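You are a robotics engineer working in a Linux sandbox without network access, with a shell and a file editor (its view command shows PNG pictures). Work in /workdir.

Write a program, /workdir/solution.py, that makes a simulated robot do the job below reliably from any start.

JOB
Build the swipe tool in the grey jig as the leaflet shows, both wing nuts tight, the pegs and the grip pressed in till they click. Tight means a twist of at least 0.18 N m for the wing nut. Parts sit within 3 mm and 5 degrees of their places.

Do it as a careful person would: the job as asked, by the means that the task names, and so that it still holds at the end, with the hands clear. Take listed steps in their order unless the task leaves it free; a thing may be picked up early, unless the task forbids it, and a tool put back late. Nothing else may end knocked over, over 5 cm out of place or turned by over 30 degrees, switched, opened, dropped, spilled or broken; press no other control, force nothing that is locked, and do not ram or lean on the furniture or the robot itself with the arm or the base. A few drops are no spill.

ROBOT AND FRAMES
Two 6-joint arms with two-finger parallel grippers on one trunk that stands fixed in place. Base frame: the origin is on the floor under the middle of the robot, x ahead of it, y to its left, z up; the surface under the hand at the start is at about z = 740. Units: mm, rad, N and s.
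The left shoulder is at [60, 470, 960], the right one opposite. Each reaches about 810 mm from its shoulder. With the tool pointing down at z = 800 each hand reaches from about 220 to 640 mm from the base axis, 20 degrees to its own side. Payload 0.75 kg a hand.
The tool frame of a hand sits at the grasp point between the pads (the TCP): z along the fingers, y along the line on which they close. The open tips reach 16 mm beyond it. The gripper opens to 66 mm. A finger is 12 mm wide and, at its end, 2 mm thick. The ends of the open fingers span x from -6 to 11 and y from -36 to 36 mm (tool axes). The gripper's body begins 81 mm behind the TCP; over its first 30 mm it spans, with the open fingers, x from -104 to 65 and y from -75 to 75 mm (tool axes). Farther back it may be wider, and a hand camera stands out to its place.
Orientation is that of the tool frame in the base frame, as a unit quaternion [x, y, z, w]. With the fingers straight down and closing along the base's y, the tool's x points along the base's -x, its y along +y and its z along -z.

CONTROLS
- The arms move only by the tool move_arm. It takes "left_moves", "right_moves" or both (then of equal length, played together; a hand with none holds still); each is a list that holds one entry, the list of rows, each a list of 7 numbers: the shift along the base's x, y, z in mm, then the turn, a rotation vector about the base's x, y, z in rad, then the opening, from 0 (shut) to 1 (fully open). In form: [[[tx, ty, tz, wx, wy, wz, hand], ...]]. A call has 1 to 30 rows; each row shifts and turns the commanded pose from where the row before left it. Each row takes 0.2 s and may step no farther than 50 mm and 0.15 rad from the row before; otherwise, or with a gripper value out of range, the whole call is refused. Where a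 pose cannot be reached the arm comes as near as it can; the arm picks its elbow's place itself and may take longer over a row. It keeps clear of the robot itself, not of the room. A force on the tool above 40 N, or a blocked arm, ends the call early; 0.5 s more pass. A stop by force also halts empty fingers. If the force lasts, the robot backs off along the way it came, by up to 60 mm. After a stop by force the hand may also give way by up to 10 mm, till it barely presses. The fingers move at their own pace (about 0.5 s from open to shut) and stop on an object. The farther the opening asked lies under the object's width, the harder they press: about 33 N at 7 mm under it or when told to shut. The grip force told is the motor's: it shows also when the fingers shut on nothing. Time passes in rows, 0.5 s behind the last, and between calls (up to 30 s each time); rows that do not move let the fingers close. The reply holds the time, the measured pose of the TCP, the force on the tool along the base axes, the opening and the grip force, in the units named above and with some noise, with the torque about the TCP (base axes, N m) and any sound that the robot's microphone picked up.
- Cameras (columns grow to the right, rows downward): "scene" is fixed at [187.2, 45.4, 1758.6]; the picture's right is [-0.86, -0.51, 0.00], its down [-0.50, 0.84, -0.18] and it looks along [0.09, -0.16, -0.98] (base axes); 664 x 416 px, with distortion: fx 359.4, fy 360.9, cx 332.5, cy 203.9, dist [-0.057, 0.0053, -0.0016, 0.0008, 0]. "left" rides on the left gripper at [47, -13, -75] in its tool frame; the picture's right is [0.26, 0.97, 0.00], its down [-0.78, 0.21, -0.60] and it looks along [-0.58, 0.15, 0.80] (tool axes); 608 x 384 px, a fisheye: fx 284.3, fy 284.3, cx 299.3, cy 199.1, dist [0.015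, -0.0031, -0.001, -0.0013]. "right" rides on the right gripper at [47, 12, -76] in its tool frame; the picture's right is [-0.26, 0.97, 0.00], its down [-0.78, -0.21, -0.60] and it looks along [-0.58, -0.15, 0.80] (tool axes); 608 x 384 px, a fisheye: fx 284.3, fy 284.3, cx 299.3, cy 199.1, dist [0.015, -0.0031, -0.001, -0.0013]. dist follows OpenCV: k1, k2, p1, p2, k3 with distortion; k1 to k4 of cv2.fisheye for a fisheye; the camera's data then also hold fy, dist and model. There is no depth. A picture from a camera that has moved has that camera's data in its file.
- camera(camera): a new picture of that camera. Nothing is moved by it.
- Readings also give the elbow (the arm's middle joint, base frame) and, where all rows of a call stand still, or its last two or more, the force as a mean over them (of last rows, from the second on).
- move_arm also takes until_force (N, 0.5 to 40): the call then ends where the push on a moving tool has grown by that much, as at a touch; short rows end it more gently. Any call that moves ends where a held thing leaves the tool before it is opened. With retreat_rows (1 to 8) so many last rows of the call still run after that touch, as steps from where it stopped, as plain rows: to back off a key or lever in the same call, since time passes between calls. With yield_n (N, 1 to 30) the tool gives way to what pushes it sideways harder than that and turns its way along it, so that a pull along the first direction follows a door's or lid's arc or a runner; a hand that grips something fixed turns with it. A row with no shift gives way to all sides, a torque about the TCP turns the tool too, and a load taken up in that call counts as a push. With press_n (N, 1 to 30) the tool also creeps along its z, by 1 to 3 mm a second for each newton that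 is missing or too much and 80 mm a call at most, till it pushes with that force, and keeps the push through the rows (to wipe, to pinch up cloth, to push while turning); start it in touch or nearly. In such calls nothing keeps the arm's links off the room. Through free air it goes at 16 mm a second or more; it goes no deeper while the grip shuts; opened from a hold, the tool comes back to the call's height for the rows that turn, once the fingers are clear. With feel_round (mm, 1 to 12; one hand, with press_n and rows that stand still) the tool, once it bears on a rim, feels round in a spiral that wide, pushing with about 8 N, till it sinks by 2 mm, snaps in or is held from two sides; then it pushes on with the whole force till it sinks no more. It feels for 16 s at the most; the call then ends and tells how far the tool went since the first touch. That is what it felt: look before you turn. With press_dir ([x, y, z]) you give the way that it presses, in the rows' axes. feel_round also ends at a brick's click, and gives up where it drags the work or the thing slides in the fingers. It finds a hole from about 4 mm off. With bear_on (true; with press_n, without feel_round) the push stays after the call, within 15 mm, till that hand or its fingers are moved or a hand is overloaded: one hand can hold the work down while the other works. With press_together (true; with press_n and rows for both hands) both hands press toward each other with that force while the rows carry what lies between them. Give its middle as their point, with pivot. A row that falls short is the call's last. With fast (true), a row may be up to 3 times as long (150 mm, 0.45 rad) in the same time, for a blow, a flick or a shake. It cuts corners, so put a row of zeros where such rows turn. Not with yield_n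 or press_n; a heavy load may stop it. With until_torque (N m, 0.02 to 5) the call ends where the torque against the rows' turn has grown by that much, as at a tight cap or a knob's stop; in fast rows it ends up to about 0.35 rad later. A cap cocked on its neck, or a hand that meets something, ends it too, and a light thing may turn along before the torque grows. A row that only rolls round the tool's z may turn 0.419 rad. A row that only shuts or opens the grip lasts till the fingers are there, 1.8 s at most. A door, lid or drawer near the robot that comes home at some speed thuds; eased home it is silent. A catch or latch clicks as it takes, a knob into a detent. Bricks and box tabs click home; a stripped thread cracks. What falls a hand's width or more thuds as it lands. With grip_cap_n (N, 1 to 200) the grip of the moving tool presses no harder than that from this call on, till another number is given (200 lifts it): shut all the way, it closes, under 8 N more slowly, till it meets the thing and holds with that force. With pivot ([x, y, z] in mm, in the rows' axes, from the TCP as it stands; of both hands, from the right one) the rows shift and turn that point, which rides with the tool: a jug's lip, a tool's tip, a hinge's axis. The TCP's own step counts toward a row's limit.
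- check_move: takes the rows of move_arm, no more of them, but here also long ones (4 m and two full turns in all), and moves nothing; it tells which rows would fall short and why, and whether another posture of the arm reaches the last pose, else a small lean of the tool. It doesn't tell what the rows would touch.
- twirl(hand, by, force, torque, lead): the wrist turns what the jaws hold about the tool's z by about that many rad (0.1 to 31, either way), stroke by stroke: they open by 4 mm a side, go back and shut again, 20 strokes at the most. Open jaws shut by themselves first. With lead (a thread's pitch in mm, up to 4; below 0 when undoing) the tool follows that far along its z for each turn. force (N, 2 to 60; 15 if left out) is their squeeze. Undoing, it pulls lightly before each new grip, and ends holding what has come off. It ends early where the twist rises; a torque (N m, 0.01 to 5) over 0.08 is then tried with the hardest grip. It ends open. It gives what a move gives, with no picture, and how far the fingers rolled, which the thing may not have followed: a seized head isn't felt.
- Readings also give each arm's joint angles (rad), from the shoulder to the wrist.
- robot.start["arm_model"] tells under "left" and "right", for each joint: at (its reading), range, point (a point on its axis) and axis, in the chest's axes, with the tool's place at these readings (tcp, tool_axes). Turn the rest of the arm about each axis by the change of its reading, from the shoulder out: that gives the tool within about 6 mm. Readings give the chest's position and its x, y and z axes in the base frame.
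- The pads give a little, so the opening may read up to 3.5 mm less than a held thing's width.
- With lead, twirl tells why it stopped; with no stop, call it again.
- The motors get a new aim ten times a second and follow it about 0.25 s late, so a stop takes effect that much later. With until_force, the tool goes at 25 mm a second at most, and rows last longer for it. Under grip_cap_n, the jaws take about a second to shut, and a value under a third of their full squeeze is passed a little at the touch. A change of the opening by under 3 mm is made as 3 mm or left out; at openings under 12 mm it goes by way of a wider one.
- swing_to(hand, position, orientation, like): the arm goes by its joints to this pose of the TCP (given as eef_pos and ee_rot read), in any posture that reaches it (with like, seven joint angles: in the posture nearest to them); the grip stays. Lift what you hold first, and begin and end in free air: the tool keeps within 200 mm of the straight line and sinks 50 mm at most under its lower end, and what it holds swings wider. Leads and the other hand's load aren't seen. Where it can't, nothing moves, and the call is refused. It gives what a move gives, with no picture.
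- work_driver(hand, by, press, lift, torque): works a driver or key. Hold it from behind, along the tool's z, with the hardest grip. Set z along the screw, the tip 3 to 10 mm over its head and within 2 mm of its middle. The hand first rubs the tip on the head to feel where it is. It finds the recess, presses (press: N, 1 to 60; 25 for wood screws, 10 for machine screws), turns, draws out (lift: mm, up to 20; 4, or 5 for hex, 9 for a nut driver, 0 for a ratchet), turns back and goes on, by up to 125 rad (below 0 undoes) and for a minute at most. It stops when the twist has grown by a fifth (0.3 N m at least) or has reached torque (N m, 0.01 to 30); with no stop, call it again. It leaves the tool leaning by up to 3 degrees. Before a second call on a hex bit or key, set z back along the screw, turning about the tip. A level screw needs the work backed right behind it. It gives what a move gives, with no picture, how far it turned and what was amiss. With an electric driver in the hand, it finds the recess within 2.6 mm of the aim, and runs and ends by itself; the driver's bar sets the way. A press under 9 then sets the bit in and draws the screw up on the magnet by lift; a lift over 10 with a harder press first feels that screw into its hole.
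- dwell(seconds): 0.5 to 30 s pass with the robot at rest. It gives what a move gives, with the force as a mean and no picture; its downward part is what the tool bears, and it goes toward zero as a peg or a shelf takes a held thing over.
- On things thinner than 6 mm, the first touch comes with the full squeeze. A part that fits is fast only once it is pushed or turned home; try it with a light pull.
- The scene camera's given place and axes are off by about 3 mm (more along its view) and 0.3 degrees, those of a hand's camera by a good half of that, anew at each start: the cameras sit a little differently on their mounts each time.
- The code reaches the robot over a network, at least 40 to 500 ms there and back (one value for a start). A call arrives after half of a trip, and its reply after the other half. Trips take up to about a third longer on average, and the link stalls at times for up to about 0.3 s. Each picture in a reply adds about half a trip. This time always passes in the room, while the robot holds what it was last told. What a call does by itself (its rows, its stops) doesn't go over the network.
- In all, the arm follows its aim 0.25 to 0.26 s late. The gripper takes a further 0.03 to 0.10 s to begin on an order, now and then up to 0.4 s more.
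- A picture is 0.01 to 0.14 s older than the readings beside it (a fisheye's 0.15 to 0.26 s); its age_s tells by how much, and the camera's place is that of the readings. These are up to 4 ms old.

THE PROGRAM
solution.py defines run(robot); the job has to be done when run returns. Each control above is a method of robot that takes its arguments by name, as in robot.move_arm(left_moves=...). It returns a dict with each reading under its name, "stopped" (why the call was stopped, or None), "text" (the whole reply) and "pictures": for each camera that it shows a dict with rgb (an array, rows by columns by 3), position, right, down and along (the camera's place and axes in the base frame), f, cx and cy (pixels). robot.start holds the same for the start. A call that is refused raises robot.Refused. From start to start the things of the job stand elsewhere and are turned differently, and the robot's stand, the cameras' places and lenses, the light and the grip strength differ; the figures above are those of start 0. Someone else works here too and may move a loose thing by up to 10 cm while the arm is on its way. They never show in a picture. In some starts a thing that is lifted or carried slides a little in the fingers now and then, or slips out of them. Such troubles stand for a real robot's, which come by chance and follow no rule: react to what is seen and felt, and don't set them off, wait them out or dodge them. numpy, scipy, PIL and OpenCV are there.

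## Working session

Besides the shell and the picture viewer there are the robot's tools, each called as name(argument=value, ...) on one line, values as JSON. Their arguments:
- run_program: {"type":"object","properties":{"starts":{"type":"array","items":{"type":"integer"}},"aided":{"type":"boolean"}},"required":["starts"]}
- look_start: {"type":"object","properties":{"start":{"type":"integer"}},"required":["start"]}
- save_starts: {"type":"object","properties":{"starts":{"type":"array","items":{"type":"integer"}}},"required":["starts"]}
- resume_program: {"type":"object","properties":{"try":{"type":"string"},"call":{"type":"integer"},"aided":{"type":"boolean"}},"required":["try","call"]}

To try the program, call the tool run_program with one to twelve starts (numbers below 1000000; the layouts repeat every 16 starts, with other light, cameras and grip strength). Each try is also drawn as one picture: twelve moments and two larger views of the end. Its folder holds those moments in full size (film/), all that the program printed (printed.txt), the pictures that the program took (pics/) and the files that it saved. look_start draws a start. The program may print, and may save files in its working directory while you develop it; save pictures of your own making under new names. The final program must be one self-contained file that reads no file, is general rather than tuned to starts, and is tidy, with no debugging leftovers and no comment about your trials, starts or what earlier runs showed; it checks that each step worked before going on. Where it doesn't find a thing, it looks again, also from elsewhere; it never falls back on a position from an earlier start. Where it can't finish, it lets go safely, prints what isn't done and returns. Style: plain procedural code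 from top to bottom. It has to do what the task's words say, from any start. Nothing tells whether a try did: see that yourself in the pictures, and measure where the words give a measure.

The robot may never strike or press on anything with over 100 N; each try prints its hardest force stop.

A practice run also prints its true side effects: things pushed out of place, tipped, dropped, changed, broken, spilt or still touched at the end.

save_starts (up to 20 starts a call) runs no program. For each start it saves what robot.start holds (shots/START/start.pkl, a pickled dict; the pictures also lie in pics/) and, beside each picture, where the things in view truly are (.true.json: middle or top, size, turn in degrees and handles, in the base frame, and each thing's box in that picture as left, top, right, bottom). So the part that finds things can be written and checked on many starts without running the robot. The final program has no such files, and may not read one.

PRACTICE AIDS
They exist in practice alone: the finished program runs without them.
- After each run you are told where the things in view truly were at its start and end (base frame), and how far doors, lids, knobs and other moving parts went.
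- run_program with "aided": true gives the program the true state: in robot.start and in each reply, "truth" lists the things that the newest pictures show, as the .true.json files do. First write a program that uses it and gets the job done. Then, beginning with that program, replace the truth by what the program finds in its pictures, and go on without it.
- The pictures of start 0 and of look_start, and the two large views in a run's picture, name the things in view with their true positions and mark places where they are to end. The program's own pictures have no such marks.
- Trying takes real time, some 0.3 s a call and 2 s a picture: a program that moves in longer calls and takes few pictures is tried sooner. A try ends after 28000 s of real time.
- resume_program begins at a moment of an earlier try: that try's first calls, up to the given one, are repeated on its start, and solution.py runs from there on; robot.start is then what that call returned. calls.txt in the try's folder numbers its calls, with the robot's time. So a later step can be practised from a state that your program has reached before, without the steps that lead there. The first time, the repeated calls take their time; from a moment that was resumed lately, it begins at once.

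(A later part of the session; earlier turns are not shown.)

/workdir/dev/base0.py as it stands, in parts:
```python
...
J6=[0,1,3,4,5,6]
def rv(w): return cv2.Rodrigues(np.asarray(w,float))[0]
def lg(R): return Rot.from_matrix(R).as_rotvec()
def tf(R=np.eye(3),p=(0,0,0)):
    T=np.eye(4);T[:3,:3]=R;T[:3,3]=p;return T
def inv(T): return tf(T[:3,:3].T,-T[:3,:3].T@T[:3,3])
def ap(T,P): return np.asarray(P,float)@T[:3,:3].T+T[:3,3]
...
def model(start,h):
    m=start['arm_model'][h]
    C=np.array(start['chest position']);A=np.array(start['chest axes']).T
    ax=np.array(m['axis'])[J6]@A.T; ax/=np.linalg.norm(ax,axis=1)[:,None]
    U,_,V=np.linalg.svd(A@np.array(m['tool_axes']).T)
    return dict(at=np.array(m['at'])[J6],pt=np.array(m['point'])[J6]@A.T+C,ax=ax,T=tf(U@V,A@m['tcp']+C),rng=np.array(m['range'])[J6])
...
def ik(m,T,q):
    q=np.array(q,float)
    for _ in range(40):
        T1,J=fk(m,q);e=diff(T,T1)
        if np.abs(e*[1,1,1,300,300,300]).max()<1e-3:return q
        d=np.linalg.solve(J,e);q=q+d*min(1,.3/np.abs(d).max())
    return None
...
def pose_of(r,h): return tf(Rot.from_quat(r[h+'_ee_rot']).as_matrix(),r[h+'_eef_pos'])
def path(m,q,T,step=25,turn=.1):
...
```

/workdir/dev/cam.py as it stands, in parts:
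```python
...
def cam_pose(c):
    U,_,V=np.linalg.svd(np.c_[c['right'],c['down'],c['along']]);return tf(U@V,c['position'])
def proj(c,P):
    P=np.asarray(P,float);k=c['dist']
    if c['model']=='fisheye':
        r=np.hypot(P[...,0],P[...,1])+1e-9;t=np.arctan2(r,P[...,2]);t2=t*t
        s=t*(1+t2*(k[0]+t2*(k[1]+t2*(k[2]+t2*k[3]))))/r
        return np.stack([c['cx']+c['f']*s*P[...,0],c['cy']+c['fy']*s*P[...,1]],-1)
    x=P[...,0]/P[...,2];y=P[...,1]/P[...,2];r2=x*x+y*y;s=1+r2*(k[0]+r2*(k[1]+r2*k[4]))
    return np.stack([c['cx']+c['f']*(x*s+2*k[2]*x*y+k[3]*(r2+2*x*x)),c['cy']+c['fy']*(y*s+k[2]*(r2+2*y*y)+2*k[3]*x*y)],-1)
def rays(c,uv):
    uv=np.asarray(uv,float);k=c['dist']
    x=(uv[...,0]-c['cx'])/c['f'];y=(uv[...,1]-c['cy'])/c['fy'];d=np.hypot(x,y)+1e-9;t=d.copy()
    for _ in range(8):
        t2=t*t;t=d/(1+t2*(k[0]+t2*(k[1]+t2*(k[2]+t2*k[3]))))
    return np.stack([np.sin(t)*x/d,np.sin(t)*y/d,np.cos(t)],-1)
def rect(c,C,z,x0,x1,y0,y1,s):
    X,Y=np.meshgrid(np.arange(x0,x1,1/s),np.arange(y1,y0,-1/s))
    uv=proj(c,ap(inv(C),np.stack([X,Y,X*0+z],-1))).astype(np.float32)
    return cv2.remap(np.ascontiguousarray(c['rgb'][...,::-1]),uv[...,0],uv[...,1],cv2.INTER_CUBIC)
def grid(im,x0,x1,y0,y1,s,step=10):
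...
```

View /tmp/a.png

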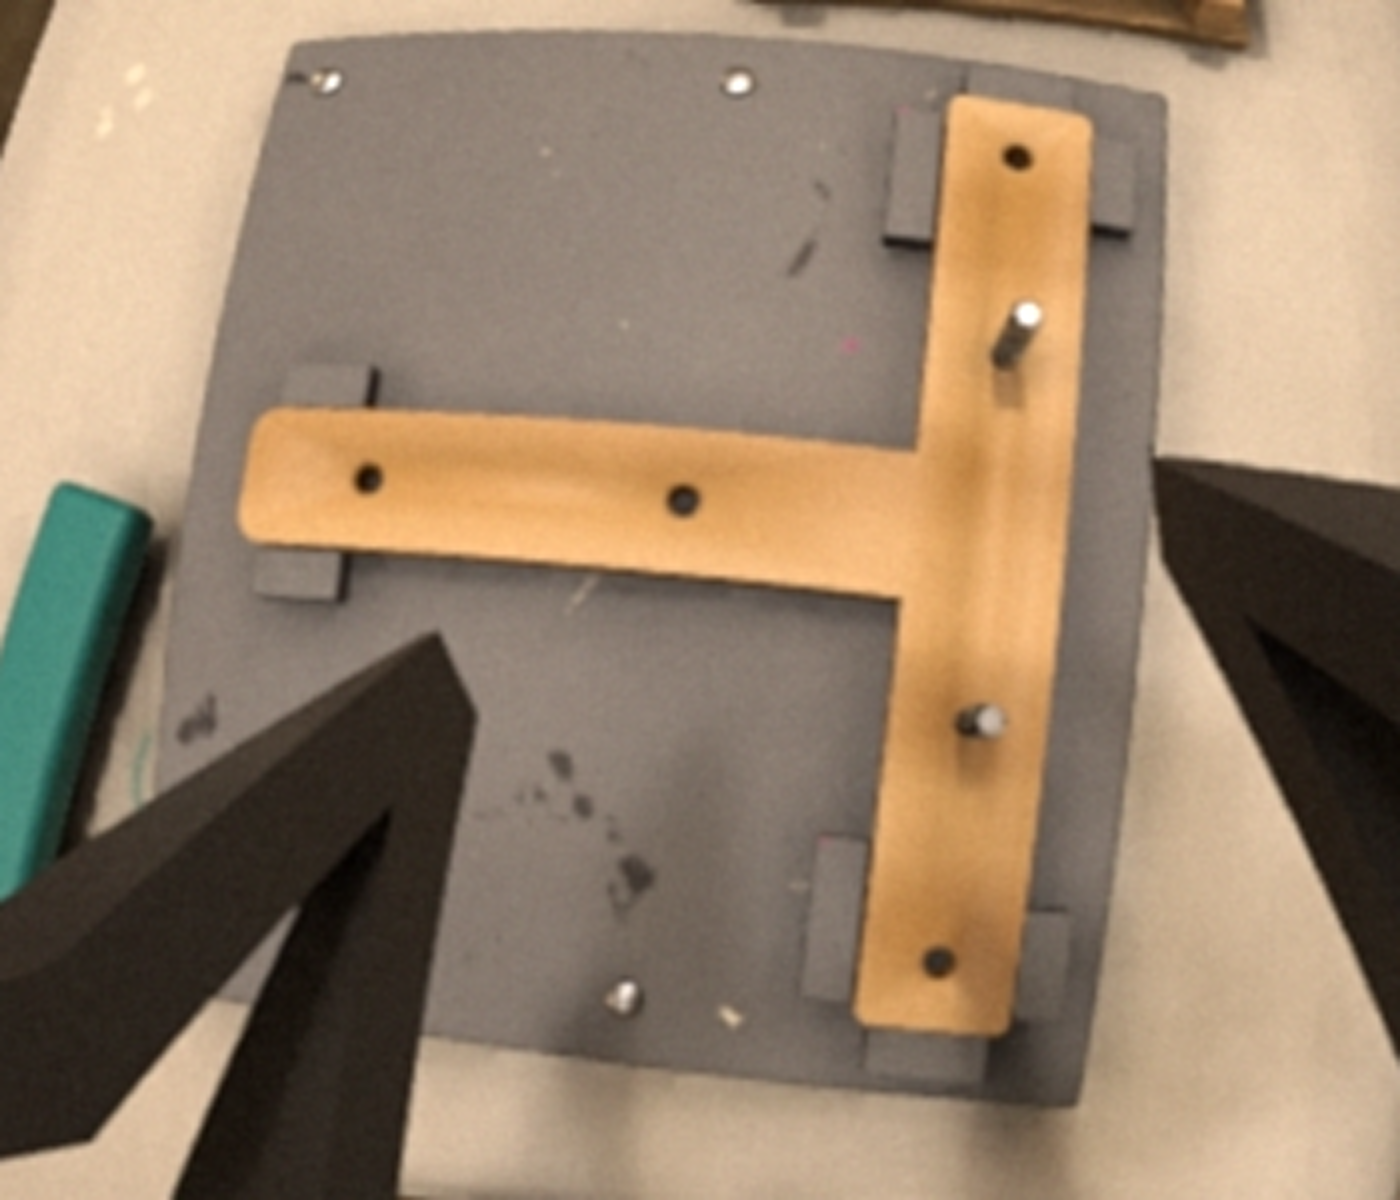

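```bash
cd /workdir; cat > /tmp/a.py <<'E'
import sys;sys.path.insert(0,'dev')
from cam import *
from scipy.optimize import least_squares
LOG,st=pickle.load(open('runs/004_start3/log.pkl','rb'))
P=[e for e in LOG if 'pic' in e]
e=P[7];c=e['pic']
uv=(np.array([(950,92),(1093,115),(1010,1038),(853,1025),(917,452),(900,600),(255,403),(232,540)])+.5)/4-.5+[100,0]
X=np.array([(-15,95,0),(15,95,0),(15,-95,0),(-15,-95,0),(-15,15,0),(-15,-15,0),(-150,15,0),(-150,-15,0.)])
C0=inv(tf(p=[428+67.5,-25,760]))@cam_pose(c)
f=lambda x:(proj(c,ap(inv(C0@tf(rv(x[3:]),x[:3])),X))-uv).ravel()
s=least_squares(f,np.zeros(6));print(s.x[:3],np.degrees(s.x[3:]),s.fun)
C=C0@tf(rv(s.x[3:]),s.x[:3])
a=grid(rect(c,C,0,-190,50,-130,130,4),-190,50,-130,130,4)
b=grid(rect(c,C,-8,-190,50,-130,130,4),-190,50,-130,130,4)
cv2.imwrite('/tmp/a.png',np.hstack([a,b]))
for nm,p,z in (('peg',(1017,157),0),('peg',(938,961),0),('g',(368,478),0),('g',(683,499),0),('stud',(1027,314),25),('stud',(988,721),25),('scr',(325,82),-7),('scr',(737,84),-7),('scr',(625,997),-7)):
    d=C[:3,:3]@rays(c,(np.array(p)+.5)/4-.5+[100,0]);print(nm,C[:3,3]+d*(z-C[2,3])/d[2])
E
python3 /tmp/a.py
```

```text
[10.32 10.45 -2.06] [ 3.31 -3.96  4.65] [ 0.22  0.17 -0.22  0.2  -0.62  0.2  -0.04 -0.19  0.22 -1.25  0.45  0.36  0.04 -0.32 -0.06  0.89]
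peg [-0.38 81.26  0.  ]
peg [ -0.44 -81.16   0.  ]
g [-121.26   -0.3     0.  ]
g [-57.83  -0.09   0.  ]
stud [-0.34 34.92 25.  ]
stud [ -0.6  -36.33  25.  ]
scr [-155.46   96.48   -7.  ]
scr [-59.98  96.01  -7.  ]
scr [-59.46 -96.48  -7.  ]
```

View /tmp/a.png

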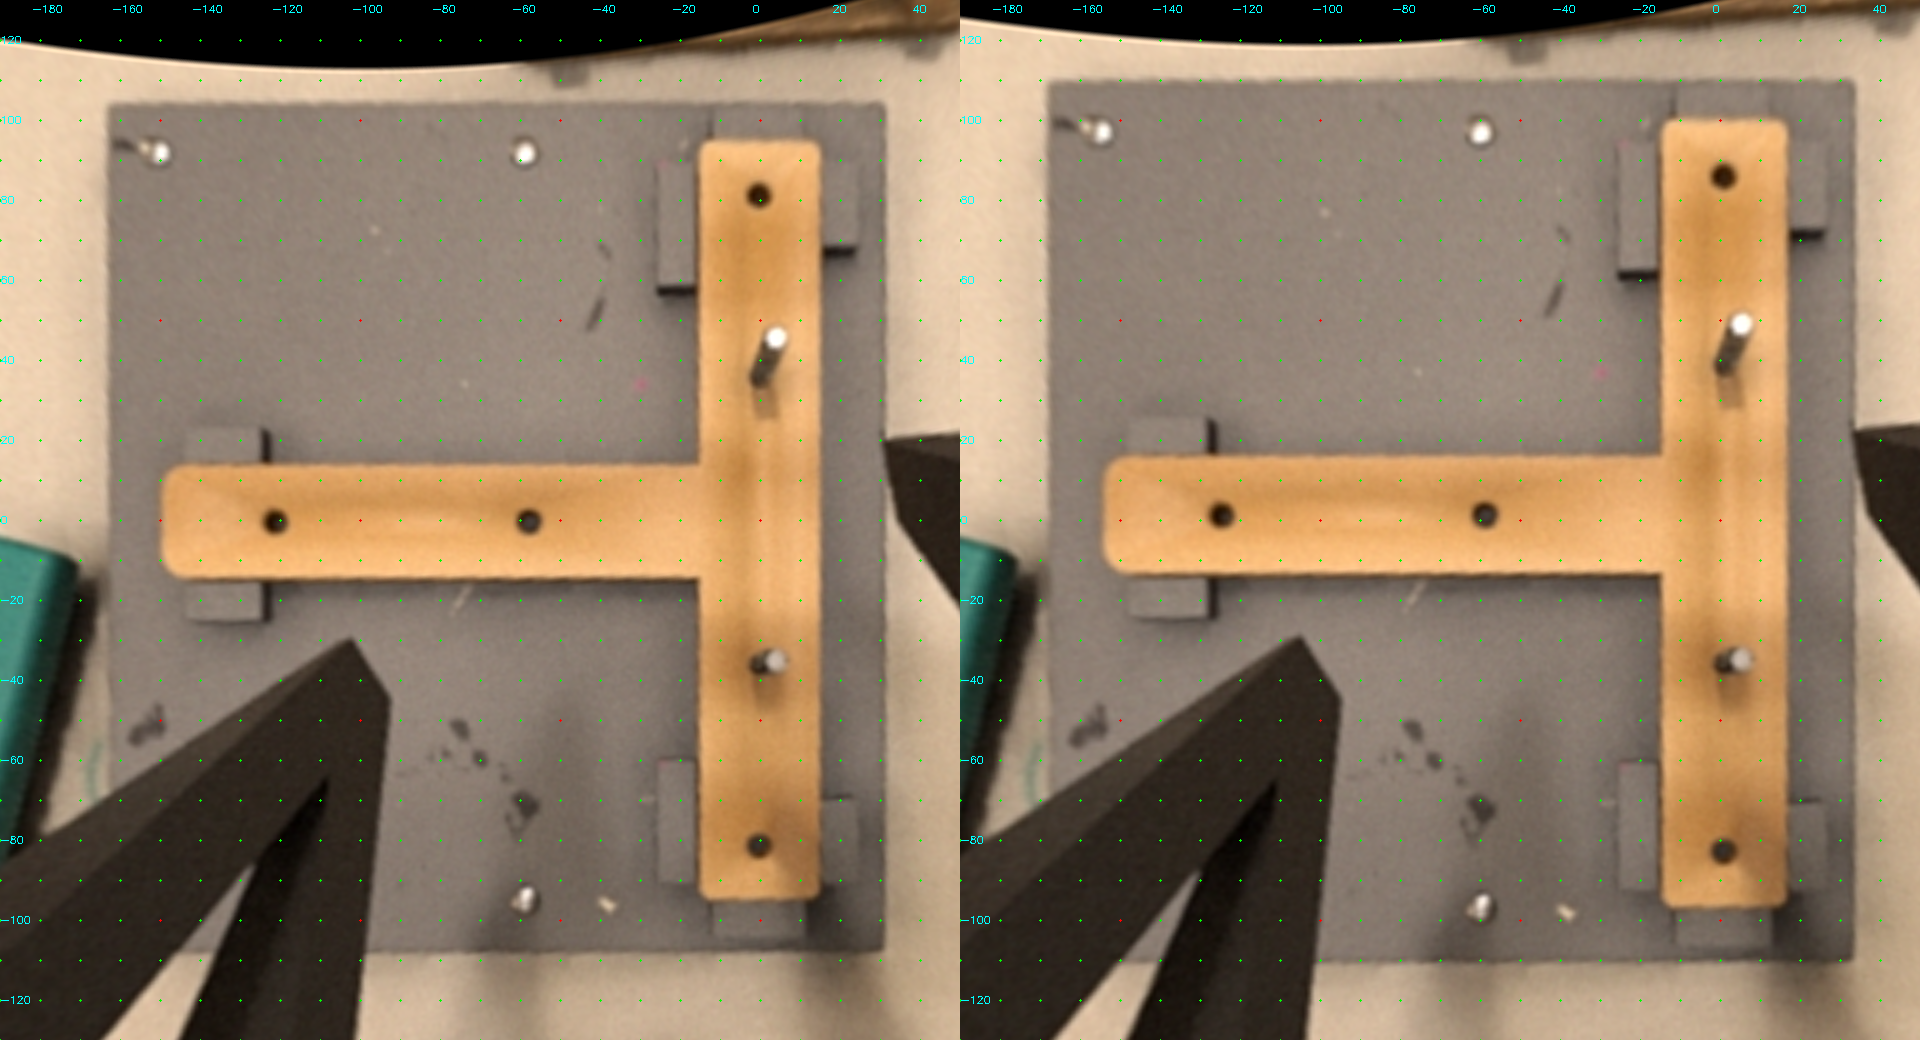

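```bash
cd /workdir; cat > dev/edge0.py <<'E'
from cam import *
def seg(a,b,out,step=3.):
    a=np.array(a,float);b=np.array(b,float);n=max(1,int(round(np.linalg.norm(b-a)/step)))
    P=a+(b-a)*((np.arange(n)+.5)/n)[:,None]
    t=(b-a)/np.linalg.norm(b-a)
    return np.c_[P,np.tile(t,(n,1)),np.tile(out,(n,1))]
def ring(c,r,n=12,sign=-1):
    a=np.arange(n)*2*np.pi/n;u=np.c_[np.cos(a),np.sin(a),0*a]
    return np.c_[np.array(c)+r*u,np.cross([0,0,1],u),sign*u]
def dproj(c,P):
    u=proj(c,P);return u,np.stack([(proj(c,P+e*.01)-u)/.01 for e in np.eye(3)],-1)
def profiles(img,u,n,L,h=.5):
    s=np.arange(-L,L+1e-6,h);t=np.c_[-n[:,1],n[:,0]];acc=0
    for k in(-.8,0,.8):
        X=(u[:,None]+s[None,:,None]*n[:,None]+k*t[:,None]).astype(np.float32)
        acc=acc+cv2.remap(img,X[...,0],X[...,1],cv2.INTER_CUBIC,borderMode=cv2.BORDER_REPLICATE)
    return s,acc/3
def geom(c,T,E):
    P=ap(T,E[:,:3]);u,D=dproj(c,P)
    t=np.einsum('nij,nj->ni',D,E[:,3:6]@T[:3,:3].T);t/=np.linalg.norm(t,axis=1)[:,None]+1e-9
    n=np.c_[-t[:,1],t[:,0]];o=np.einsum('nij,nj->ni',D,E[:,6:9]@T[:3,:3].T)
    n*=np.sign((n*o).sum(1))[:,None]
    g=np.einsum('ni,nij->nj',n,D)
    return P,u,n,np.c_[g,np.cross(P,g)]
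def measure(img,u,n,pol,sig):
    s,p=profiles(img,u,n,3*sig+2)
    g=(p[:,2:]-p[:,:-2])*pol[:,None];s=s[1:-1]
    pk=np.zeros_like(g,bool);pk[:,1:-1]=(g[:,1:-1]>=g[:,:-2])&(g[:,1:-1]>g[:,2:])
    sc=np.where(pk,g,0)*np.exp(-.5*(s/(1.5*sig))**2)
    k=np.clip(sc.argmax(1),1,len(s)-2);i=np.arange(len(k))
    a,b,d=g[i,k-1],g[i,k],g[i,k+1]
    off=s[k]+.5*np.clip(.5*(a-d)/np.minimum(a-2*b+d,-1e-6),-1,1)
    return off,np.where(sc.max(1)>0,b,0)
def paddle_edges(g):
    hw,hl,ww,wl,py,g1,g2,r=g
    E=[seg((hw,-hl+4,0),(hw,hl-4,0),(1,0,0)),seg((-wl,-8,0),(-wl,8,0),(-1,0,0))]
    for s in(1,-1):
        E+=[seg((-hw,s*(ww+2),0),(-hw,s*(hl-4),0),(-1,0,0)),seg((-hw+4,s*hl,0),(hw-4,s*hl,0),(0,s,0)),seg((-wl+7,s*ww,0),(-hw-2,s*ww,0),(0,s,0))]
    E+=[ring(c,r) for c in((0,py,0),(0,-py,0),(-g1,0,0),(-g2,0,0))]
    return np.vstack(E)
def dark_mask(c):
    im=cv2.GaussianBlur(c['rgb'].astype(np.float32).max(2),(0,0),1)
    m=cv2.morphologyEx((im<68).astype(np.uint8),cv2.MORPH_OPEN,np.ones((9,9),np.uint8))
    return cv2.dilate(m,np.ones((9,9),np.uint8))
def inview(c,u,mask):
    h,w=mask.shape;ok=(u[:,0]>3)&(u[:,0]<w-4)&(u[:,1]>3)&(u[:,1]<h-4)
    ui=np.clip(u,0,[w-1,h-1]).round().astype(int)
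    return ok&(mask[ui[:,1],ui[:,0]]==0)
def fit(c,T,E,pol,mask,sigs=(8,6,4,3,2,1.2,.8,.6)):
    img=np.ascontiguousarray(c['rgb'][...,0].astype(np.float32))
    for sig in sigs:
        P,u,n,J=geom(c,T,E);ok=inview(c,u,mask)&(P[:,2]>0)
        if ok.sum()<20:return T,0,None
        off,b=measure(img,u[ok],n[ok],pol[ok],sig);J=J[ok];x=np.zeros(6)
        w0=np.clip(b/20,0,1)**2
        for _ in range(5):
            r=off-J@x;w=w0/(1+(r/(.5*sig))**2)**2
            H=J.T@(J*w[:,None])/(sig*sig)+np.diag([1/5**2]*3+[1/.1**2]*3)
            x=np.linalg.solve(H,J.T@(w*off)/(sig*sig))
        T=tf(rv(x[3:]),x[:3])@T
    r=off-J@x;good=(abs(r)<.7)&(b>8)
    return T,good.sum(),dict(idx=np.where(ok)[0][good],u=(u[ok]+off[:,None]*n[ok])[good],n=n[ok][good],frac=good.mean(),rms=r[good].std() if good.any() else 9)
def draw(c,T,E,s=2,col=(0,255,0),im=None):
    if im is None: im=cv2.resize(c['rgb'][...,::-1],None,fx=s,fy=s,interpolation=cv2.INTER_CUBIC)
    for p in (proj(c,ap(T,E[:,:3]))+.5)*s-.5:
        if np.abs(p).max()<5000: cv2.circle(im,(int(round(p[0]*16)),int(round(p[1]*16))),10,col,-1,cv2.LINE_AA,4)
    return im
E
cat > /tmp/a.py <<'E'
import sys;sys.path.insert(0,'dev')
from edge0 import *
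G=[15,95,14,150,81.5,58,122,3.2];E=paddle_edges(G);pol=-np.ones(len(E))
rng=np.random.default_rng(0)
for run in('004_start3','004_start15'):
    LOG,st=pickle.load(open(f'runs/{run}/log.pkl','rb'))
    W=tf(p=[428+67.5,-25,760]);last={'left':np.eye(4),'right':np.eye(4)}
    out=[]
    for i,e in enumerate([e for e in LOG if 'pic' in e]):
        c=e['pic'];T0=inv(cam_pose(c))@W;mask=dark_mask(c);best=(None,0,None)
        for k in range(25):
            D=last[e['h']] if k==0 else tf(rv(rng.normal(0,.04,3)),rng.normal(0,4,3))@(last[e['h']] if k%2 else np.eye(4))
            r=fit(c,D@T0,E,pol,mask)
            if r[1]>best[1]:best=r
            if best[1]>60 and best[2]['frac']>.8:break
        T,n,info=best
        if n>70 and info['frac']>.65:
            last[e['h']]=T@inv(T0);out.append((i,T,info))
            D=last[e['h']]
            if i%4==0:print(i,e['h'],k,n,round(info['frac'],2),round(info['rms'],2),D[:3,3],np.degrees(lg(D[:3,:3])))
    print(len(out))
    pickle.dump(out,open(f'/tmp/fit_{run}.pkl','wb'))
E
time python3 /tmp/a.py
```

```text
0 right 24 152 0.73 0.22 [ 3.54  1.49 -5.71] [-3.12  3.98 -4.3 ]
4 right 0 192 0.92 0.22 [-10.49  -7.5   -0.7 ] [-2.33  5.53 -3.71]
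8 right 0 209 0.86 0.17 [ 1.4  -1.3  -5.04] [-2.95  2.09 -5.31]
12 right 0 174 0.91 0.2 [ 3.45 -5.31  0.41] [ 0.53  2.37 -7.06]
16 right 0 176 0.88 0.15 [ 2.53 -0.13  2.21] [ 1.35 -0.13 -5.47]
20 right 0 175 0.89 0.21 [ 1.98  2.38 -0.82] [ 0.3   0.3  -6.41]
24 right 0 186 0.95 0.24 [-1.82 -5.62  2.2 ] [-0.75  0.27 -5.75]
28 right 2 186 0.89 0.23 [-0.52 -4.86 -6.48] [-3.69  4.73 -3.52]
32 right 2 202 0.95 0.18 [-5.2  -5.63  4.58] [-2.13  1.25 -3.85]
48 right 24 174 0.76 0.23 [-0.56 -0.35 -5.64] [-0.16  5.14 -5.8 ]
52 right 0 144 0.87 0.21 [ 0.09 -2.75 -3.43] [ 1.3   2.68 -6.78]
56 left 6 205 0.95 0.25 [2.12 4.94 4.81] [-2.48  1.02  0.4 ]
60 left 1 113 0.8 0.2 [-3.82 -0.75 -0.14] [-2.69  0.32 -1.37]
64 left 12 139 0.86 0.19 [-4.23 -0.44 -5.7 ] [ 0.54 -1.26 -2.15]
68 left 0 136 0.94 0.23 [-2.58 -3.04 -1.43] [-0.83 -1.74 -2.12]
76 left 0 175 0.89 0.22 [-5.28 -0.36 -1.36] [-2.62  1.42 -0.64]
80 left 0 192 0.95 0.23 [-1.38 -4.79  0.38] [-3.05  1.32  0.27]
66
0 right 3 199 0.93 0.18 [ 6.48 -6.18 -7.83] [-2.67  1.49  0.3 ]
4 right 0 248 0.96 0.21 [-1.41 -9.7  -5.4 ] [-1.4   1.97  1.79]
8 right 4 168 0.94 0.13 [9.33 2.7  0.37] [-0.57 -1.68 -2.19]
12 right 0 242 0.92 0.2 [ 7.06 -3.17  2.05] [-1.57 -2.04 -1.41]
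16 right 1 233 0.89 0.22 [11.19  1.59  0.91] [-1.99 -0.43 -2.14]
20 right 0 228 0.92 0.19 [ 0.34 -6.9  -9.48] [-1.51  1.94  2.  ]
24 right 0 177 0.91 0.19 [ 1.45 -8.8  -0.82] [-2.87  0.3  -0.47]
28 right 0 186 0.93 0.2 [12.9   1.86  0.1 ] [-2.34 -2.64 -1.04]
32 right 0 170 0.94 0.2 [ 6.66 -4.88 -9.2 ] [-3.01  1.15  1.06]
44 right 0 105 0.92 0.18 [-0.43 -4.56 -1.22] [ 0.67 -0.28 -2.08]
52 left 0 214 0.96 0.18 [-2.34 -0.53  2.03] [-0.9   0.37  1.88]
56 left 0 176 0.91 0.2 [ 6.29 -0.23  0.61] [ 1.66 -0.17  1.67]
60 left 4 149 0.94 0.17 [-4.91 -1.28  4.61] [-1.64 -1.12  0.77]
64 left 0 175 0.89 0.19 [3.75 3.   0.22] [0.92 0.3  1.9 ]
68 left 0 169 0.88 0.25 [ 1.79  1.26 -1.53] [ 1.23 -1.73  0.23]
72 left 0 165 0.92 0.21 [ 1.64  2.26 -6.41] [ 1.74 -1.12  0.43]
58
real	0m8.476s
user	0m8.274s
sys	0m0.288s
```

```bash
cd /workdir; cat > /tmp/b.py <<'E'
import sys;sys.path.insert(0,'dev')
from edge0 import *
from scipy.optimize import least_squares
def frames(m,q):
    R=np.eye(3);t=np.zeros(3);P=[];A=[]
    for i in range(6):
        P.append(R@m['pt'][i]+t);A.append(R@m['ax'][i])
        Ri=rv(m['ax'][i]*(q[i]-m['at'][i]))
        t=R@(m['pt'][i]-Ri@m['pt'][i])+t;R=R@Ri
    return np.array(P),np.array(A),tf(R,t)@m['T']
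for run in('004_start3','004_start15'):
  LOG,st=pickle.load(open(f'runs/{run}/log.pkl','rb'))
  PL=[e for e in LOG if 'pic' in e]
  out=pickle.load(open(f'/tmp/fit_{run}.pkl','rb'))
  for h in('right','left'):
    m=model(st,h)
    X=np.mean([inv(pose_of(e['r'],h))@cam_pose(e['pic']) for e in PL if e['h']==h],0);U,_,V=np.linalg.svd(X[:3,:3]);X[:3,:3]=U@V
    print(h,X[:3,3],np.round(lg(X[:3,:3]),4).tolist())
    D=[]
    for i,T,info in out:
        e=PL[i]
        if e['h']!=h or len(info['idx'])<120 or info['frac']<.85:continue
        q=np.array(e['r'][h+'_joint angles'])[J6]
        Tr=cam_pose(e['pic'])@inv(X)
        q2=ik(m,Tr,q)
        P,A,Tt=frames(m,q2)
        Ct=tf(p=[428+67.5,-25,760])@inv(T)
        q3=ik(m,Ct@inv(X),q)
        com=Tt[:3,3]-Tt[:3,2]*110
        tau=np.array([np.cross(com-P[j],[0,0,-1])@A[j] for j in range(6)])
        s=np.sign(e['Q'][-1]-e['Q'][-2])
        D.append((q2,q3-q2,tau,s,q2-q,e['Q'][-1]))
    D=np.array(D)
    print(run,h,len(D),'mean dq',np.degrees(D[:,1].mean(0)),'sd',np.degrees(D[:,1].std(0)),'ik-vs-read',np.degrees(D[:,4].std(0)))
    if run=='004_start3' and h=='right':
        for d in D: print(np.degrees(d[0]).round(0),np.degrees(d[1]),d[2].round(0),d[3])
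E
python3 /tmp/b.py | sed 's/  */ /g'
```

```text
right [ 47.29 12.1 -75.49] [-0.4482, -0.5833, 1.7598]Traceback (most recent call last):
  File "/tmp/b.py", line 32, in <module>
    D.append((q2,q3-q2,tau,s,q2-q,e['Q'][-1]))
                 ~~^~~
TypeError: unsupported operand type(s) for -: 'NoneType' and 'float'
```

```bash
cd /workdir; sed -i 's/        com=Tt/        if q3 is None: continue\n        com=Tt/' /tmp/b.py; python3 /tmp/b.py | sed 's/  */ /g'
```

```text
right [ 47.29 12.1 -75.49] [-0.4482, -0.5833, 1.7598]
004_start3 right 36 mean dq [-1.53 0.24 -0.44 3.81 0.52 2.59] sd [0.26 0.47 0.94 0.59 0.7 0.69] ik-vs-read [0.05 0.08 0.14 0.07 0.08 0.07]
[ 38. 47. 63. 22. 76. -79.] [-1.12 0.34 -0.76 3.22 0.68 3.48] [ 0. 535. 276. -31. -10. -0.] [-1. 1. -1. 1. 1. -1.]
[46. 28. 90. 1. 43. 89.] [-1.72 0.37 -0.76 4.2 1.34 2.23] [ 0. 486. 293. -1. 29. -0.] [ 1. 1. -1. -1. 1. 1.]
[ 51. 44. 67. 3. 56. 108.] [-1.68 0.03 -0.16 4.23 0.8 2.3 ] [ 0. 550. 298. -4. 20. -0.] [ 1. 1. -1. 1. 1. 1.]
[ 58. 35. 85. -32. 38. 47.] [-1.56 0.01 -0.18 4. 0.3 2.39] [ 0. 516. 295. 25. 24. -0.] [ 1. -1. 1. -1. -1. -1.]
[45. 41. 66. 4. 66. 76.] [-1.55 0.54 -0.95 3.68 1.24 2.83] [ 0. 540. 297. -6. 11. -0.] [-1. 1. -1. 1. 1. 1.]
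[37. 38. 74. 32. 55. 84.] [-1.56 0.17 -0.12 3.79 0.71 2.71] [ 0. 534. 303. -36. 13. 0.] [-1. -1. 1. 1. -1. 1.]
[ 60. 36. 71. -21. 67. 37.] [-1.69 0.2 -0.11 3.66 -0.06 2.52] [ 0. 523. 298. 28. 7. -0.] [ 1. -1. 1. -1. -1. -1.]
[ 48. 44. 52. 5. 79. 111.] [-1.71 0.84 -1.42 4.02 1.55 2.73] [ 0. 559. 307. -7. 8. 0.] [-1. -1. 1. 1. -1. 1.]
[ 43. 46. 56. 12. 62. -59.] [-1.42 0.07 -0.06 3.85 0.16 2.68] [ 0. 575. 318. -17. 24. -0.] [-1. 1. -1. 1. 1. -1.]
[ 59. 60. 32. -28. 91. 103.] [-1.5 0.43 -0.7 3.52 0.69 2.63] [ 0. 585. 295. 42. -5. -0.] [ 1. 1. -1. 1. 1. 1.]
[ 43. 32. 82. 24. 42. -34.] [-1.82 0.38 -0.75 4.24 1.28 2.51] [ 0. 522. 313. -22. 31. -0.] [-1. 1. -1. 1. 1. -1.]
[ 55. 17. 105. -5. 30. -9.] [-1.74 -0.04 -0.14 4.61 0.41 1.71] [ 0. 440. 297. 3. 42. -0.] [ 1. -1. 1. -1. -1. 1.]
[ 34. 36. 89. 49. 51. -98.] [-1.48 0.19 -0.3 3.57 0.62 3.04] [ 0. 491. 267. -43. -9. -0.] [-1. 1. -1. 1. 1. -1.]
[43. 49. 55. 16. 81. 22.] [-1.67 0.53 -0.84 3.88 1.02 2.54] [ 0. 550. 285. -24. -8. -0.] [ 1. 1. -1. -1. 1. 1.]
[ 46. 57. 34. 12. 87. -34.] [-1.42 -0.09 0.3 3.69 -0.14 2.67] [ 0. 587. 304. -19. 4. -0.] [ 1. 1. -1. -1. 1. -1.]
[ 41. 35. 80. 8. 55. -70.] [-1.36 0.22 -0.09 3.87 -0.11 2.55] [ 0. 507. 287. -9. 14. -0.] [-1. -1. 1. -1. -1. -1.]
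[ 68. 61. 38. -31. 80. 42.] [-1.32 -1.27 2.62 2.97 -1.52 3.46] [ 0. 591. 300. 44. -1. -0.] [ 1. 1. -1. -1. 1. 1.]
[ 61. 46. 65. -25. 75. -25.] [-1.53 -0.15 0.04 3.76 0.14 2.45] [ 0. 533. 276. 35. -10. 0.] [-1. -1. 1. 1. -1. -1.]
[ 47. 45. 65. -8. 69. -27.] [-1.54 0.26 -0.41 3.85 0.36 2.44] [ 0. 537. 284. 11. 1. 0.] [-1. 1. -1. 1. -1. -1.]
[ 53. 19. 104. -33. 36. 71.] [-2.06 -0. -0.33 5.29 0.16 0.77] [ 0. 441. 285. 24. 21. -0.] [ 1. -1. 1. -1. -1. 1.]
[ 70. 31. 87. -42. 48. 86.] [-1.61 -0.3 0.83 3.09 -0.68 3.1 ] [ 0. 502. 296. 39. 9. -0.] [ 1. 1. -1. -1. 1. 1.]
[24. 31. 84. 36. 65. 83.] [-0.89 0.44 -1.36 2.3 1.26 4.53] [ 0. 483. 279. -43. -6. 0.] [-1. 1. -1. 1. 1. 1.]
[31. 43. 57. 23. 79. 2.] [-1.22 0.24 -0.41 3.33 0.37 3.12] [ 0. 547. 297. -34. -0. -0.] [ 1. 1. -1. -1. 1. -1.]
[ 61. 65. 27. -23. 87. 11.] [-1.62 1.92 -4.23 4.04 2.65 1.85] [ 0. 600. 303. 35. 2. 0.] [ 1. 1. -1. -1. 1. -1.]
[49. 36. 69. -6. 59. 30.] [-1.86 0.49 -1.02 4.43 1.14 2.04] [ 0. 538. 314. 8. 24. -0.] [-1. -1. 1. 1. -1. 1.]
[52. 56. 41. 4. 86. 28.] [-1.48 0.08 -0.16 3.62 0.4 2.76] [ 0. 576. 295. -6. -3. 0.] [ 1. 1. -1. 1. 1. -1.]
[ 65. 31. 86. -38. 61. 86.] [-1.99 -0.15 -0.42 4.61 0.37 1.42] [ 0. 484. 278. 43. -5. -0.] [ 1. -1. 1. -1. 1. 1.]
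[ 66. 52. 46. -28. 87. 47.] [-1.59 -0.04 0.06 3.54 0.07 2.65] [ 0. 563. 290. 41. -9. 0.] [ 1. 1. -1. 1. 1. -1.]
[ 43. 30. 94. -1. 28. 154.] [-1.36 -0. -0.12 3.88 0.69 2.54] [ 0. 490. 288. 1. 41. 0.] [-1. -1. 1. -1. -1. 1.]
[ 56. 29. 88. -25. 41. 93.] [-1.95 0.15 -0.85 5.55 1.1 0.83] [ 0. 503. 303. 22. 28. -0.] [ 1. -1. -1. -1. 1. -1.]
[ 60. 35. 82. -32. 53. 44.] [-1.56 0.12 -0.06 3.51 -0.05 2.74] [ 0. 509. 287. 33. 8. -0.] [ 1. -1. 1. -1. -1. 1.]
[43. 37. 78. -3. 49. 20.] [-1.45 0.12 -0.2 3.69 0.34 2.74] [ 0. 525. 295. 3. 24. -0.] [-1. 1. -1. 1. 1. -1.]
[57. 42. 75. 4. 76. 13.] [-1.44 0.34 -0.18 3.07 -0.07 2.99] [ 0. 493. 249. -5. -20. 0.] [ 1. 1. -1. 1. 1. 1.]
[ 21. 13. 115. 24. 41. -61.] [-1.34 1.06 -1.38 3.53 1.17 3.23] [ 0. 381. 254. -18. 12. -0.] [-1. -1. 1. 1. -1. -1.]
[ 21. 17. 106. 18. 52. -70.] [-0.94 0.81 -0.76 3.68 0.18 3.21] [ 0. 408. 261. -18. 6. -0.] [ 1. 1. -1. -1. 1. -1.]
[ 26. 22. 96. 8. 62. -77.] [-1.19 0.33 -0.45 3.55 0.34 3.01] [ 0. 435. 266. -10. 0. -0.] [ 1. 1. -1. -1. 1. -1.]
left [ 47.12 -12.78 -75.66] [-0.5438, -0.4192, 1.2649]Traceback (most recent call last):
  File "/tmp/b.py", line 26, in <module>
    P,A,Tt=frames(m,q2)
           ~~~~~~^^^^^^
  File "/tmp/b.py", line 8, in frames
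    Ri=rv(m['ax'][i]*(q[i]-m['at'][i]))
                      ~^^^
TypeError: 'NoneType' object is not subscriptable
```

```bash
cd /workdir; cat > /tmp/c.py <<'E'
import sys;sys.path.insert(0,'dev')
from edge0 import *
G=np.array([15,95,14,150,81.5,58,122,3.2]);E=paddle_edges(G)
# derivative of the sample points by the dimensions
def dE():
    P=E[:,:3];N=E[:,6:9];D=np.zeros((len(E),3,9));nr=len(E)-48
    for i in range(len(E)):
        x,y,_=P[i]
        if i<nr:
            if abs(abs(x)-15)<1e-6 and abs(N[i,0])==1: D[i,0,0]=np.sign(x)
            elif abs(abs(y)-95)<1e-6: D[i,1,1]=np.sign(y)
            elif abs(abs(y)-14)<1e-6: D[i,1,2]=np.sign(y)
            else: D[i,0,3]=-1
        else:
            k=(i-nr)//12
            if k<2:D[i,1,4]=1-2*k;D[i,:,7]=-N[i]
            else:D[i,0,3+k]=-1;D[i,:,8]=-N[i]
    return D
D=dE()
for run in('004_start3','004_start15'):
  LOG,st=pickle.load(open(f'runs/{run}/log.pkl','rb'))
  PL=[e for e in LOG if 'pic' in e]
  out=pickle.load(open(f'/tmp/fit_{run}.pkl','rb'))
  for h in('right','left'):
    H=np.zeros((10,10));b=np.zeros(10);rr=[]
    for i,T,info in out:
        if PL[i]['h']!=h or info['frac']<.8:continue
        c=PL[i]['pic'];idx=info['idx']
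        P,u,n,J=geom(c,T,E[idx]);r=((info['u']-u)*n).sum(1)
        A=np.c_[np.einsum('ni,nij->nj',J[:,:3]@T[:3,:3],D[idx]),np.ones(len(r))]
        Q=np.linalg.qr(J)[0];A-=Q@(Q.T@A);r-=Q@(Q.T@r);H+=A.T@A;b+=A.T@r;rr.append((A,r))
    H[1,1]+=1e9
    x=np.linalg.solve(H,b);print(run,h,np.r_[G,3.2,0]+x,np.concatenate([r-A@x for A,r in rr]).std())
    H[0,0]+=1e9
    x=np.linalg.solve(H,b);print(run,h,np.r_[G,3.2,0]+x,np.concatenate([r-A@x for A,r in rr]).std())
E
python3 /tmp/c.py
```

```text
004_start3 right [ 15.04  95.    14.12 150.2   81.73  58.11 122.08   3.15   3.1    0.07] 0.17133691585266939
004_start3 right [ 15.    95.    14.11 150.21  81.74  58.09 122.09   3.17   3.12   0.1 ] 0.17167033332242315
004_start3 left [ 15.02  95.    14.04 149.92  81.65  58.17 121.96   3.21   3.16   0.06] 0.18794068401110706
004_start3 left [ 15.    95.    14.03 149.92  81.66  58.16 121.96   3.22   3.17   0.07] 0.18799355662545783
004_start15 right [ 15.02  95.    14.07 150.17  81.8   58.18 122.06   3.2    3.15   0.12] 0.1510617882141254
004_start15 right [ 15.    95.    14.06 150.18  81.82  58.18 122.08   3.21   3.16   0.14] 0.15111279003163183
004_start15 left [ 15.06  95.    14.07 150.    81.75  58.24 122.02   3.2    3.11   0.07] 0.16419199468485537
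004_start15 left [ 15.    95.    14.05 150.03  81.78  58.21 122.04   3.23   3.14   0.11] 0.1645520584266701
```

```bash
cd /workdir; cat > /tmp/b.py <<'E'
import sys;sys.path.insert(0,'dev')
from edge0 import *
from scipy.optimize import least_squares
G=[15,95,14,150,81.8,58.1,122,3.2];E=paddle_edges(G)
def frames(m,q,geo=None):
    R=np.eye(3);t=np.zeros(3);P=[];A=[]
    for i in range(6):
        P.append(R@m['pt'][i]+t);A.append(R@m['ax'][i])
        Ri=rv(m['ax'][i]*(q[i]-m['at'][i]))
        t=R@(m['pt'][i]-Ri@m['pt'][i])+t;R=R@Ri
    return np.array(P),np.array(A),tf(R,t)@m['T']
def tw(x): return tf(rv(x[3:]),x[:3])
for run in('004_start3','004_start15'):
  LOG,st=pickle.load(open(f'runs/{run}/log.pkl','rb'))
  PL=[e for e in LOG if 'pic' in e]
  out=pickle.load(open(f'/tmp/fit_{run}.pkl','rb'))
  for h in('right','left'):
    m=model(st,h)
    X=np.mean([inv(pose_of(e['r'],h))@cam_pose(e['pic']) for e in PL if e['h']==h],0);U,_,V=np.linalg.svd(X[:3,:3]);X[:3,:3]=U@V
    D=[]
    for i,T,info in out:
        e=PL[i]
        if e['h']!=h or len(info['idx'])<120 or info['frac']<.85:continue
        q=np.array(e['r'][h+'_joint angles'])[J6]
        Tr=cam_pose(e['pic'])@inv(X)
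        P,A,Tt=frames(m,q)
        com=Tt[:3,3]-Tt[:3,2]*110
        tau=np.array([np.cross(com-P[j],[0,0,-1])@A[j] for j in range(6)])
        s=np.sign(e['Q'][-1]-e['Q'][-2])
        _,u,n,J=geom(e['pic'],T,E[info['idx']])
        C=np.linalg.inv(J.T@J/.3**2)+np.diag([.05]*3+[3e-4]*3)**2
        D.append(dict(q=q,Tr=Tr,T=T,tau=tau,s=s,L=np.linalg.cholesky(np.linalg.inv(C)).T,F=Tt,A=A))
    print(run,h,len(D))
    names=dict(off=(6,.06),mount=(6,[2]*3+[.004]*3),jig=(6,[2,2,.5,.001,.001,.01]),sag=(6,[1e-9,3e-5,3e-5,3e-4,3e-4,1e-9]),back=(6,.005),gain=(6,.01),sin=(12,.01),geo=(18,2.),tool=(6,[3]*3+[.03]*3),base=(6,[3]*3+[.01]*3))
    for use in(['off','jig'],['off','jig','mount'],['off','jig','mount','sag'],['off','jig','mount','back'],['off','jig','mount','gain'],['off','jig','mount','geo'],['off','jig','tool','base'],['off','jig','mount','sag','back','gain'],list(names)):
        sd=np.concatenate([np.ones(names[k][0])*names[k][1] for k in use])
        def split(x):
            p={k:np.zeros(v[0]) for k,v in names.items()};i=0
            for k in use:p[k]=(x*sd)[i:i+names[k][0]];i+=names[k][0]
            return p
        def err(x):
            p=split(x);W=tf(p=[428+67.5,-25,760])@tw(p['jig']);r=[]
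            m2=dict(m,pt=m['pt']+p['geo'].reshape(6,3))
            for d in D:
                q=d['q']+p['off']+p['sag']*d['tau']-p['back']*d['s']+p['gain']*(d['q']-m['at'])+p['sin'][:6]*np.sin(2*d['q'])+p['sin'][6:]*np.cos(2*d['q'])
                B=tf(p=m['pt'][0]);C=B@tw(p['base'])@inv(B)@frames(m2,q)[2]@inv(d['F'])@d['Tr']@tw(p['tool'])@X@tw(p['mount'])
                Dl=inv(C)@W@inv(d['T']);r.append(np.r_[Dl[:3,3],lg(Dl[:3,:3])])
            return np.array(r)
        f=lambda x:np.r_[np.concatenate([d['L']@r for d,r in zip(D,err(x))]),x]
        s=least_squares(f,np.zeros(len(sd)),loss='soft_l1',f_scale=2,max_nfev=15)
        r=err(s.x);pt=r[:,:3]+np.cross(r[:,3:],[0,-40,110])
        print(use,'chi',round(np.sqrt(np.mean(s.fun**2)),2),'mm',np.sqrt((pt**2).mean(0)),'deg',np.degrees(np.sqrt((r[:,3:]**2).mean(0))))
        if len(use)==6 or len(use)==3:
            p=split(s.x);print('    ',{k:(p[k]*(1e3 if k in('off','back','gain') else 1e6 if k=='sag' else np.array([1,1,1,1e3,1e3,1e3]))) for k in use})
E
time python3 /tmp/b.py | sed 's/  */ /g;s/array//g'
```

```text
004_start3 right 37
['off', 'jig'] chi 4.86 mm [0.69 0.91 1.35] deg [0.36 0.29 0.15]
['off', 'jig', 'mount'] chi 2.85 mm [0.7 0.81 1.19] deg [0.36 0.27 0.14]
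 {'off': ([-21.94, 3.12, 3.15, 60.47, 1.94, 54.27]), 'jig': ([-1.06, -0.64, -3.04, -5.77, -1. , -4.14]), 'mount': ([ 0.07, 0.41, 0.79, -0.64, -2.86, -0.2 ])}
['off', 'jig', 'mount', 'sag'] chi 2.78 mm [0.67 0.78 1.21] deg [0.35 0.27 0.14]
['off', 'jig', 'mount', 'back'] chi 2.79 mm [0.69 0.81 1.19] deg [0.35 0.27 0.14]
['off', 'jig', 'mount', 'gain'] chi 2.48 mm [0.6 0.71 1.09] deg [0.34 0.26 0.15]
['off', 'jig', 'mount', 'geo'] chi 2.32 mm [0.59 0.7 1.01] deg [0.35 0.27 0.14]
['off', 'jig', 'tool', 'base'] chi 2.75 mm [0.7 0.81 1.17] deg [0.37 0.28 0.14]
['off', 'jig', 'mount', 'sag', 'back', 'gain'] chi 2.31 mm [0.59 0.72 1.03] deg [0.35 0.26 0.15]
 {'off': ([-20.67, 0.96, 17.33, 61.22, -2.48, 55.15]), 'jig': ([-0.89, -0.39, -0.09, -3.04, -2.92, -5.01]), 'mount': ([ 0.21, 1.21, -0.35, -1.16, -3.21, -0.72]), 'sag': ([ -0. , 8.19, -46.22, 3.54, 1.13, -0. ]), 'back': ([-0.23, -0.05, 0.18, 0.01, 0.28, 0.27]), 'gain': ([-5.79, -8.84, -7.43, 1.73, -3.74, 0.61])}
['off', 'mount', 'jig', 'sag', 'back', 'gain', 'sin', 'geo', 'tool', 'base'] chi 1.98 mm [0.56 0.68 0.98] deg [0.35 0.26 0.14]
004_start3 left 16
['off', 'jig'] chi 7.35 mm [1.23 1.21 1.25] deg [0.36 0.34 0.24]
['off', 'jig', 'mount'] chi 6.61 mm [1.14 1.12 1.3 ] deg [0.33 0.33 0.23]
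 {'off': ([ -2.57, 10.05, -15.9 , -18.13, 45.4 , -7.5 ]), 'jig': ([-1.29, 1.14, -0.03, -0.06, -0.19, 3.38]), 'mount': ([-0.17, 0.57, -0.26, 1.13, -0.49, -0.29])}
['off', 'jig', 'mount', 'sag'] chi 6.44 mm [1.15 1.13 1.18] deg [0.34 0.32 0.23]
['off', 'jig', 'mount', 'back'] chi 6.21 mm [1.12 1.14 1.32] deg [0.36 0.34 0.23]
['off', 'jig', 'mount', 'gain'] chi 6.62 mm [1.12 1.22 1.18] deg [0.4 0.39 0.25]
['off', 'jig', 'mount', 'geo'] chi 6.2 mm [1.16 1.13 1.13] deg [0.36 0.37 0.27]
['off', 'jig', 'tool', 'base'] chi 6.49 mm [1.19 1.13 1.29] deg [0.32 0.32 0.23]
['off', 'jig', 'mount', 'sag', 'back', 'gain'] chi 6.07 mm [1.1 1.18 1.24] deg [0.41 0.39 0.26]
 {'off': ([ -2.92, 13.23, -21.33, -18.23, 46.35, -9.75]), 'jig': ([-0.42, 0.33, -0.01, -0.03, -0.06, 1.47]), 'mount': ([-0.17, 0.27, 0.05, 0.22, -0.19, -0.05]), 'sag': ([-0. , -0.51, -2.29, 16.17, 30.57, -0. ]), 'back': ([-0.09, -0.4 , -0.42, 0.23, -0.57, 0.35]), 'gain': ([-1.62, -0.38, 1.17, -0.61, -0.73, -0.45])}
['off', 'mount', 'jig', 'sag', 'back', 'gain', 'sin', 'geo', 'tool', 'base'] chi 3.72 mm [1.03 0.69 0.84] deg [0.24 0.23 0.12]
004_start15 right 33
['off', 'jig'] chi 4.77 mm [0.78 0.69 0.67] deg [0.23 0.21 0.15]
['off', 'jig', 'mount'] chi 2.37 mm [0.43 0.46 0.45] deg [0.2 0.16 0.12]
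 {'off': ([-20.5 , 5.83, -0.4 , 36.35, 38.59, -20.86]), 'jig': ([-4.43, -2.61, -2.1 , -4.43, 0.18, -9.66]), 'mount': ([-0.75, -0.19, 1.59, -0.33, 1.42, 2.15])}
['off', 'jig', 'mount', 'sag'] chi 2.36 mm [0.42 0.49 0.44] deg [0.2 0.15 0.12]
['off', 'jig', 'mount', 'back'] chi 2.28 mm [0.42 0.46 0.45] deg [0.2 0.15 0.12]
['off', 'jig', 'mount', 'gain'] chi 2.11 mm [0.35 0.45 0.44] deg [0.2 0.16 0.11]
['off', 'jig', 'mount', 'geo'] chi 1.99 mm [0.34 0.46 0.45] deg [0.2 0.15 0.12]
['off', 'jig', 'tool', 'base'] chi 2.24 mm [0.43 0.46 0.45] deg [0.21 0.17 0.14]
['off', 'jig', 'mount', 'sag', 'back', 'gain'] chi 2.23 mm [0.44 0.48 0.42] deg [0.19 0.21 0.13]
 {'off': ([-22.25, 7.37, -8.06, 36.99, 37.86, -19.88]), 'jig': ([ -2.43, -1.43, -0.03, -0.03, -0.3 , -10.8 ]), 'mount': ([-0.64, 0.7 , 0.74, 0.71, 1.32, 1.05]), 'sag': ([ -0. , 3.64, 2.96, -8.92, -36.61, 0. ]), 'back': ([ 0.03, -0.07, 0.18, -0.01, 0.43, -0.04]), 'gain': ([-6.27, -2.68, 0.33, 2. , -1.1 , -0.1 ])}
['off', 'mount', 'jig', 'sag', 'back', 'gain', 'sin', 'geo', 'tool', 'base'] chi 1.7 mm [0.35 0.45 0.42] deg [0.2 0.15 0.1 ]
004_start15 left 18
['off', 'jig'] chi 5.76 mm [0.68 1.05 1.4 ] deg [0.21 0.19 0.11]
['off', 'jig', 'mount'] chi 2.21 mm [0.41 0.56 1.4 ] deg [0.19 0.17 0.11]
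 {'off': ([ 7.7 , 1.46, -2.56, 0.62, -30.36, 22.46]), 'jig': ([ 3.27, -2.96, 0.5 , 1.64, -2.71, -5.69]), 'mount': ([-0.03, 1.18, 0.11, -1.79, 0.76, -0.85])}
['off', 'jig', 'mount', 'sag'] chi 2.37 mm [0.47 0.59 1.46] deg [0.19 0.2 0.12]
['off', 'jig', 'mount', 'back'] chi 1.95 mm [0.38 0.52 1.39] deg [0.2 0.17 0.09]
['off', 'jig', 'mount', 'gain'] chi 2.05 mm [0.42 0.52 1.37] deg [0.19 0.18 0.1 ]
['off', 'jig', 'mount', 'geo'] chi 2.03 mm [0.44 0.49 1.38] deg [0.18 0.19 0.12]
['off', 'jig', 'tool', 'base'] chi 2.05 mm [0.39 0.55 1.44] deg [0.19 0.18 0.09]
['off', 'jig', 'mount', 'sag', 'back', 'gain'] chi 2.39 mm [0.47 0.64 1.35] deg [0.24 0.19 0.08]
 {'off': ([ 8.22, -7.45, 11.4 , 1.32, -33.22, 25.96]), 'jig': ([ 1.24, -1. , 0.04, 0.21, 0.03, -4.23]), 'mount': ([ 0.33, 0.79, 0.57, -2.05, -0.53, -0.61]), 'sag': ([-0. , -1.08, 0.16, 24.82, 11.9 , -0. ]), 'back': ([ 0.37, -0.26, -0.16, 1.03, -0.36, 0.48]), 'gain': ([ 0.2 , 1.09, -2.45, -0.15, 1.71, 0.01])}
['off', 'mount', 'jig', 'sag', 'back', 'gain', 'sin', 'geo', 'tool', 'base'] chi 1.36 mm [0.4 0.43 1.25] deg [0.21 0.17 0.08]
real	1m14.452s
user	1m19.365s
sys	0m0.140s
```

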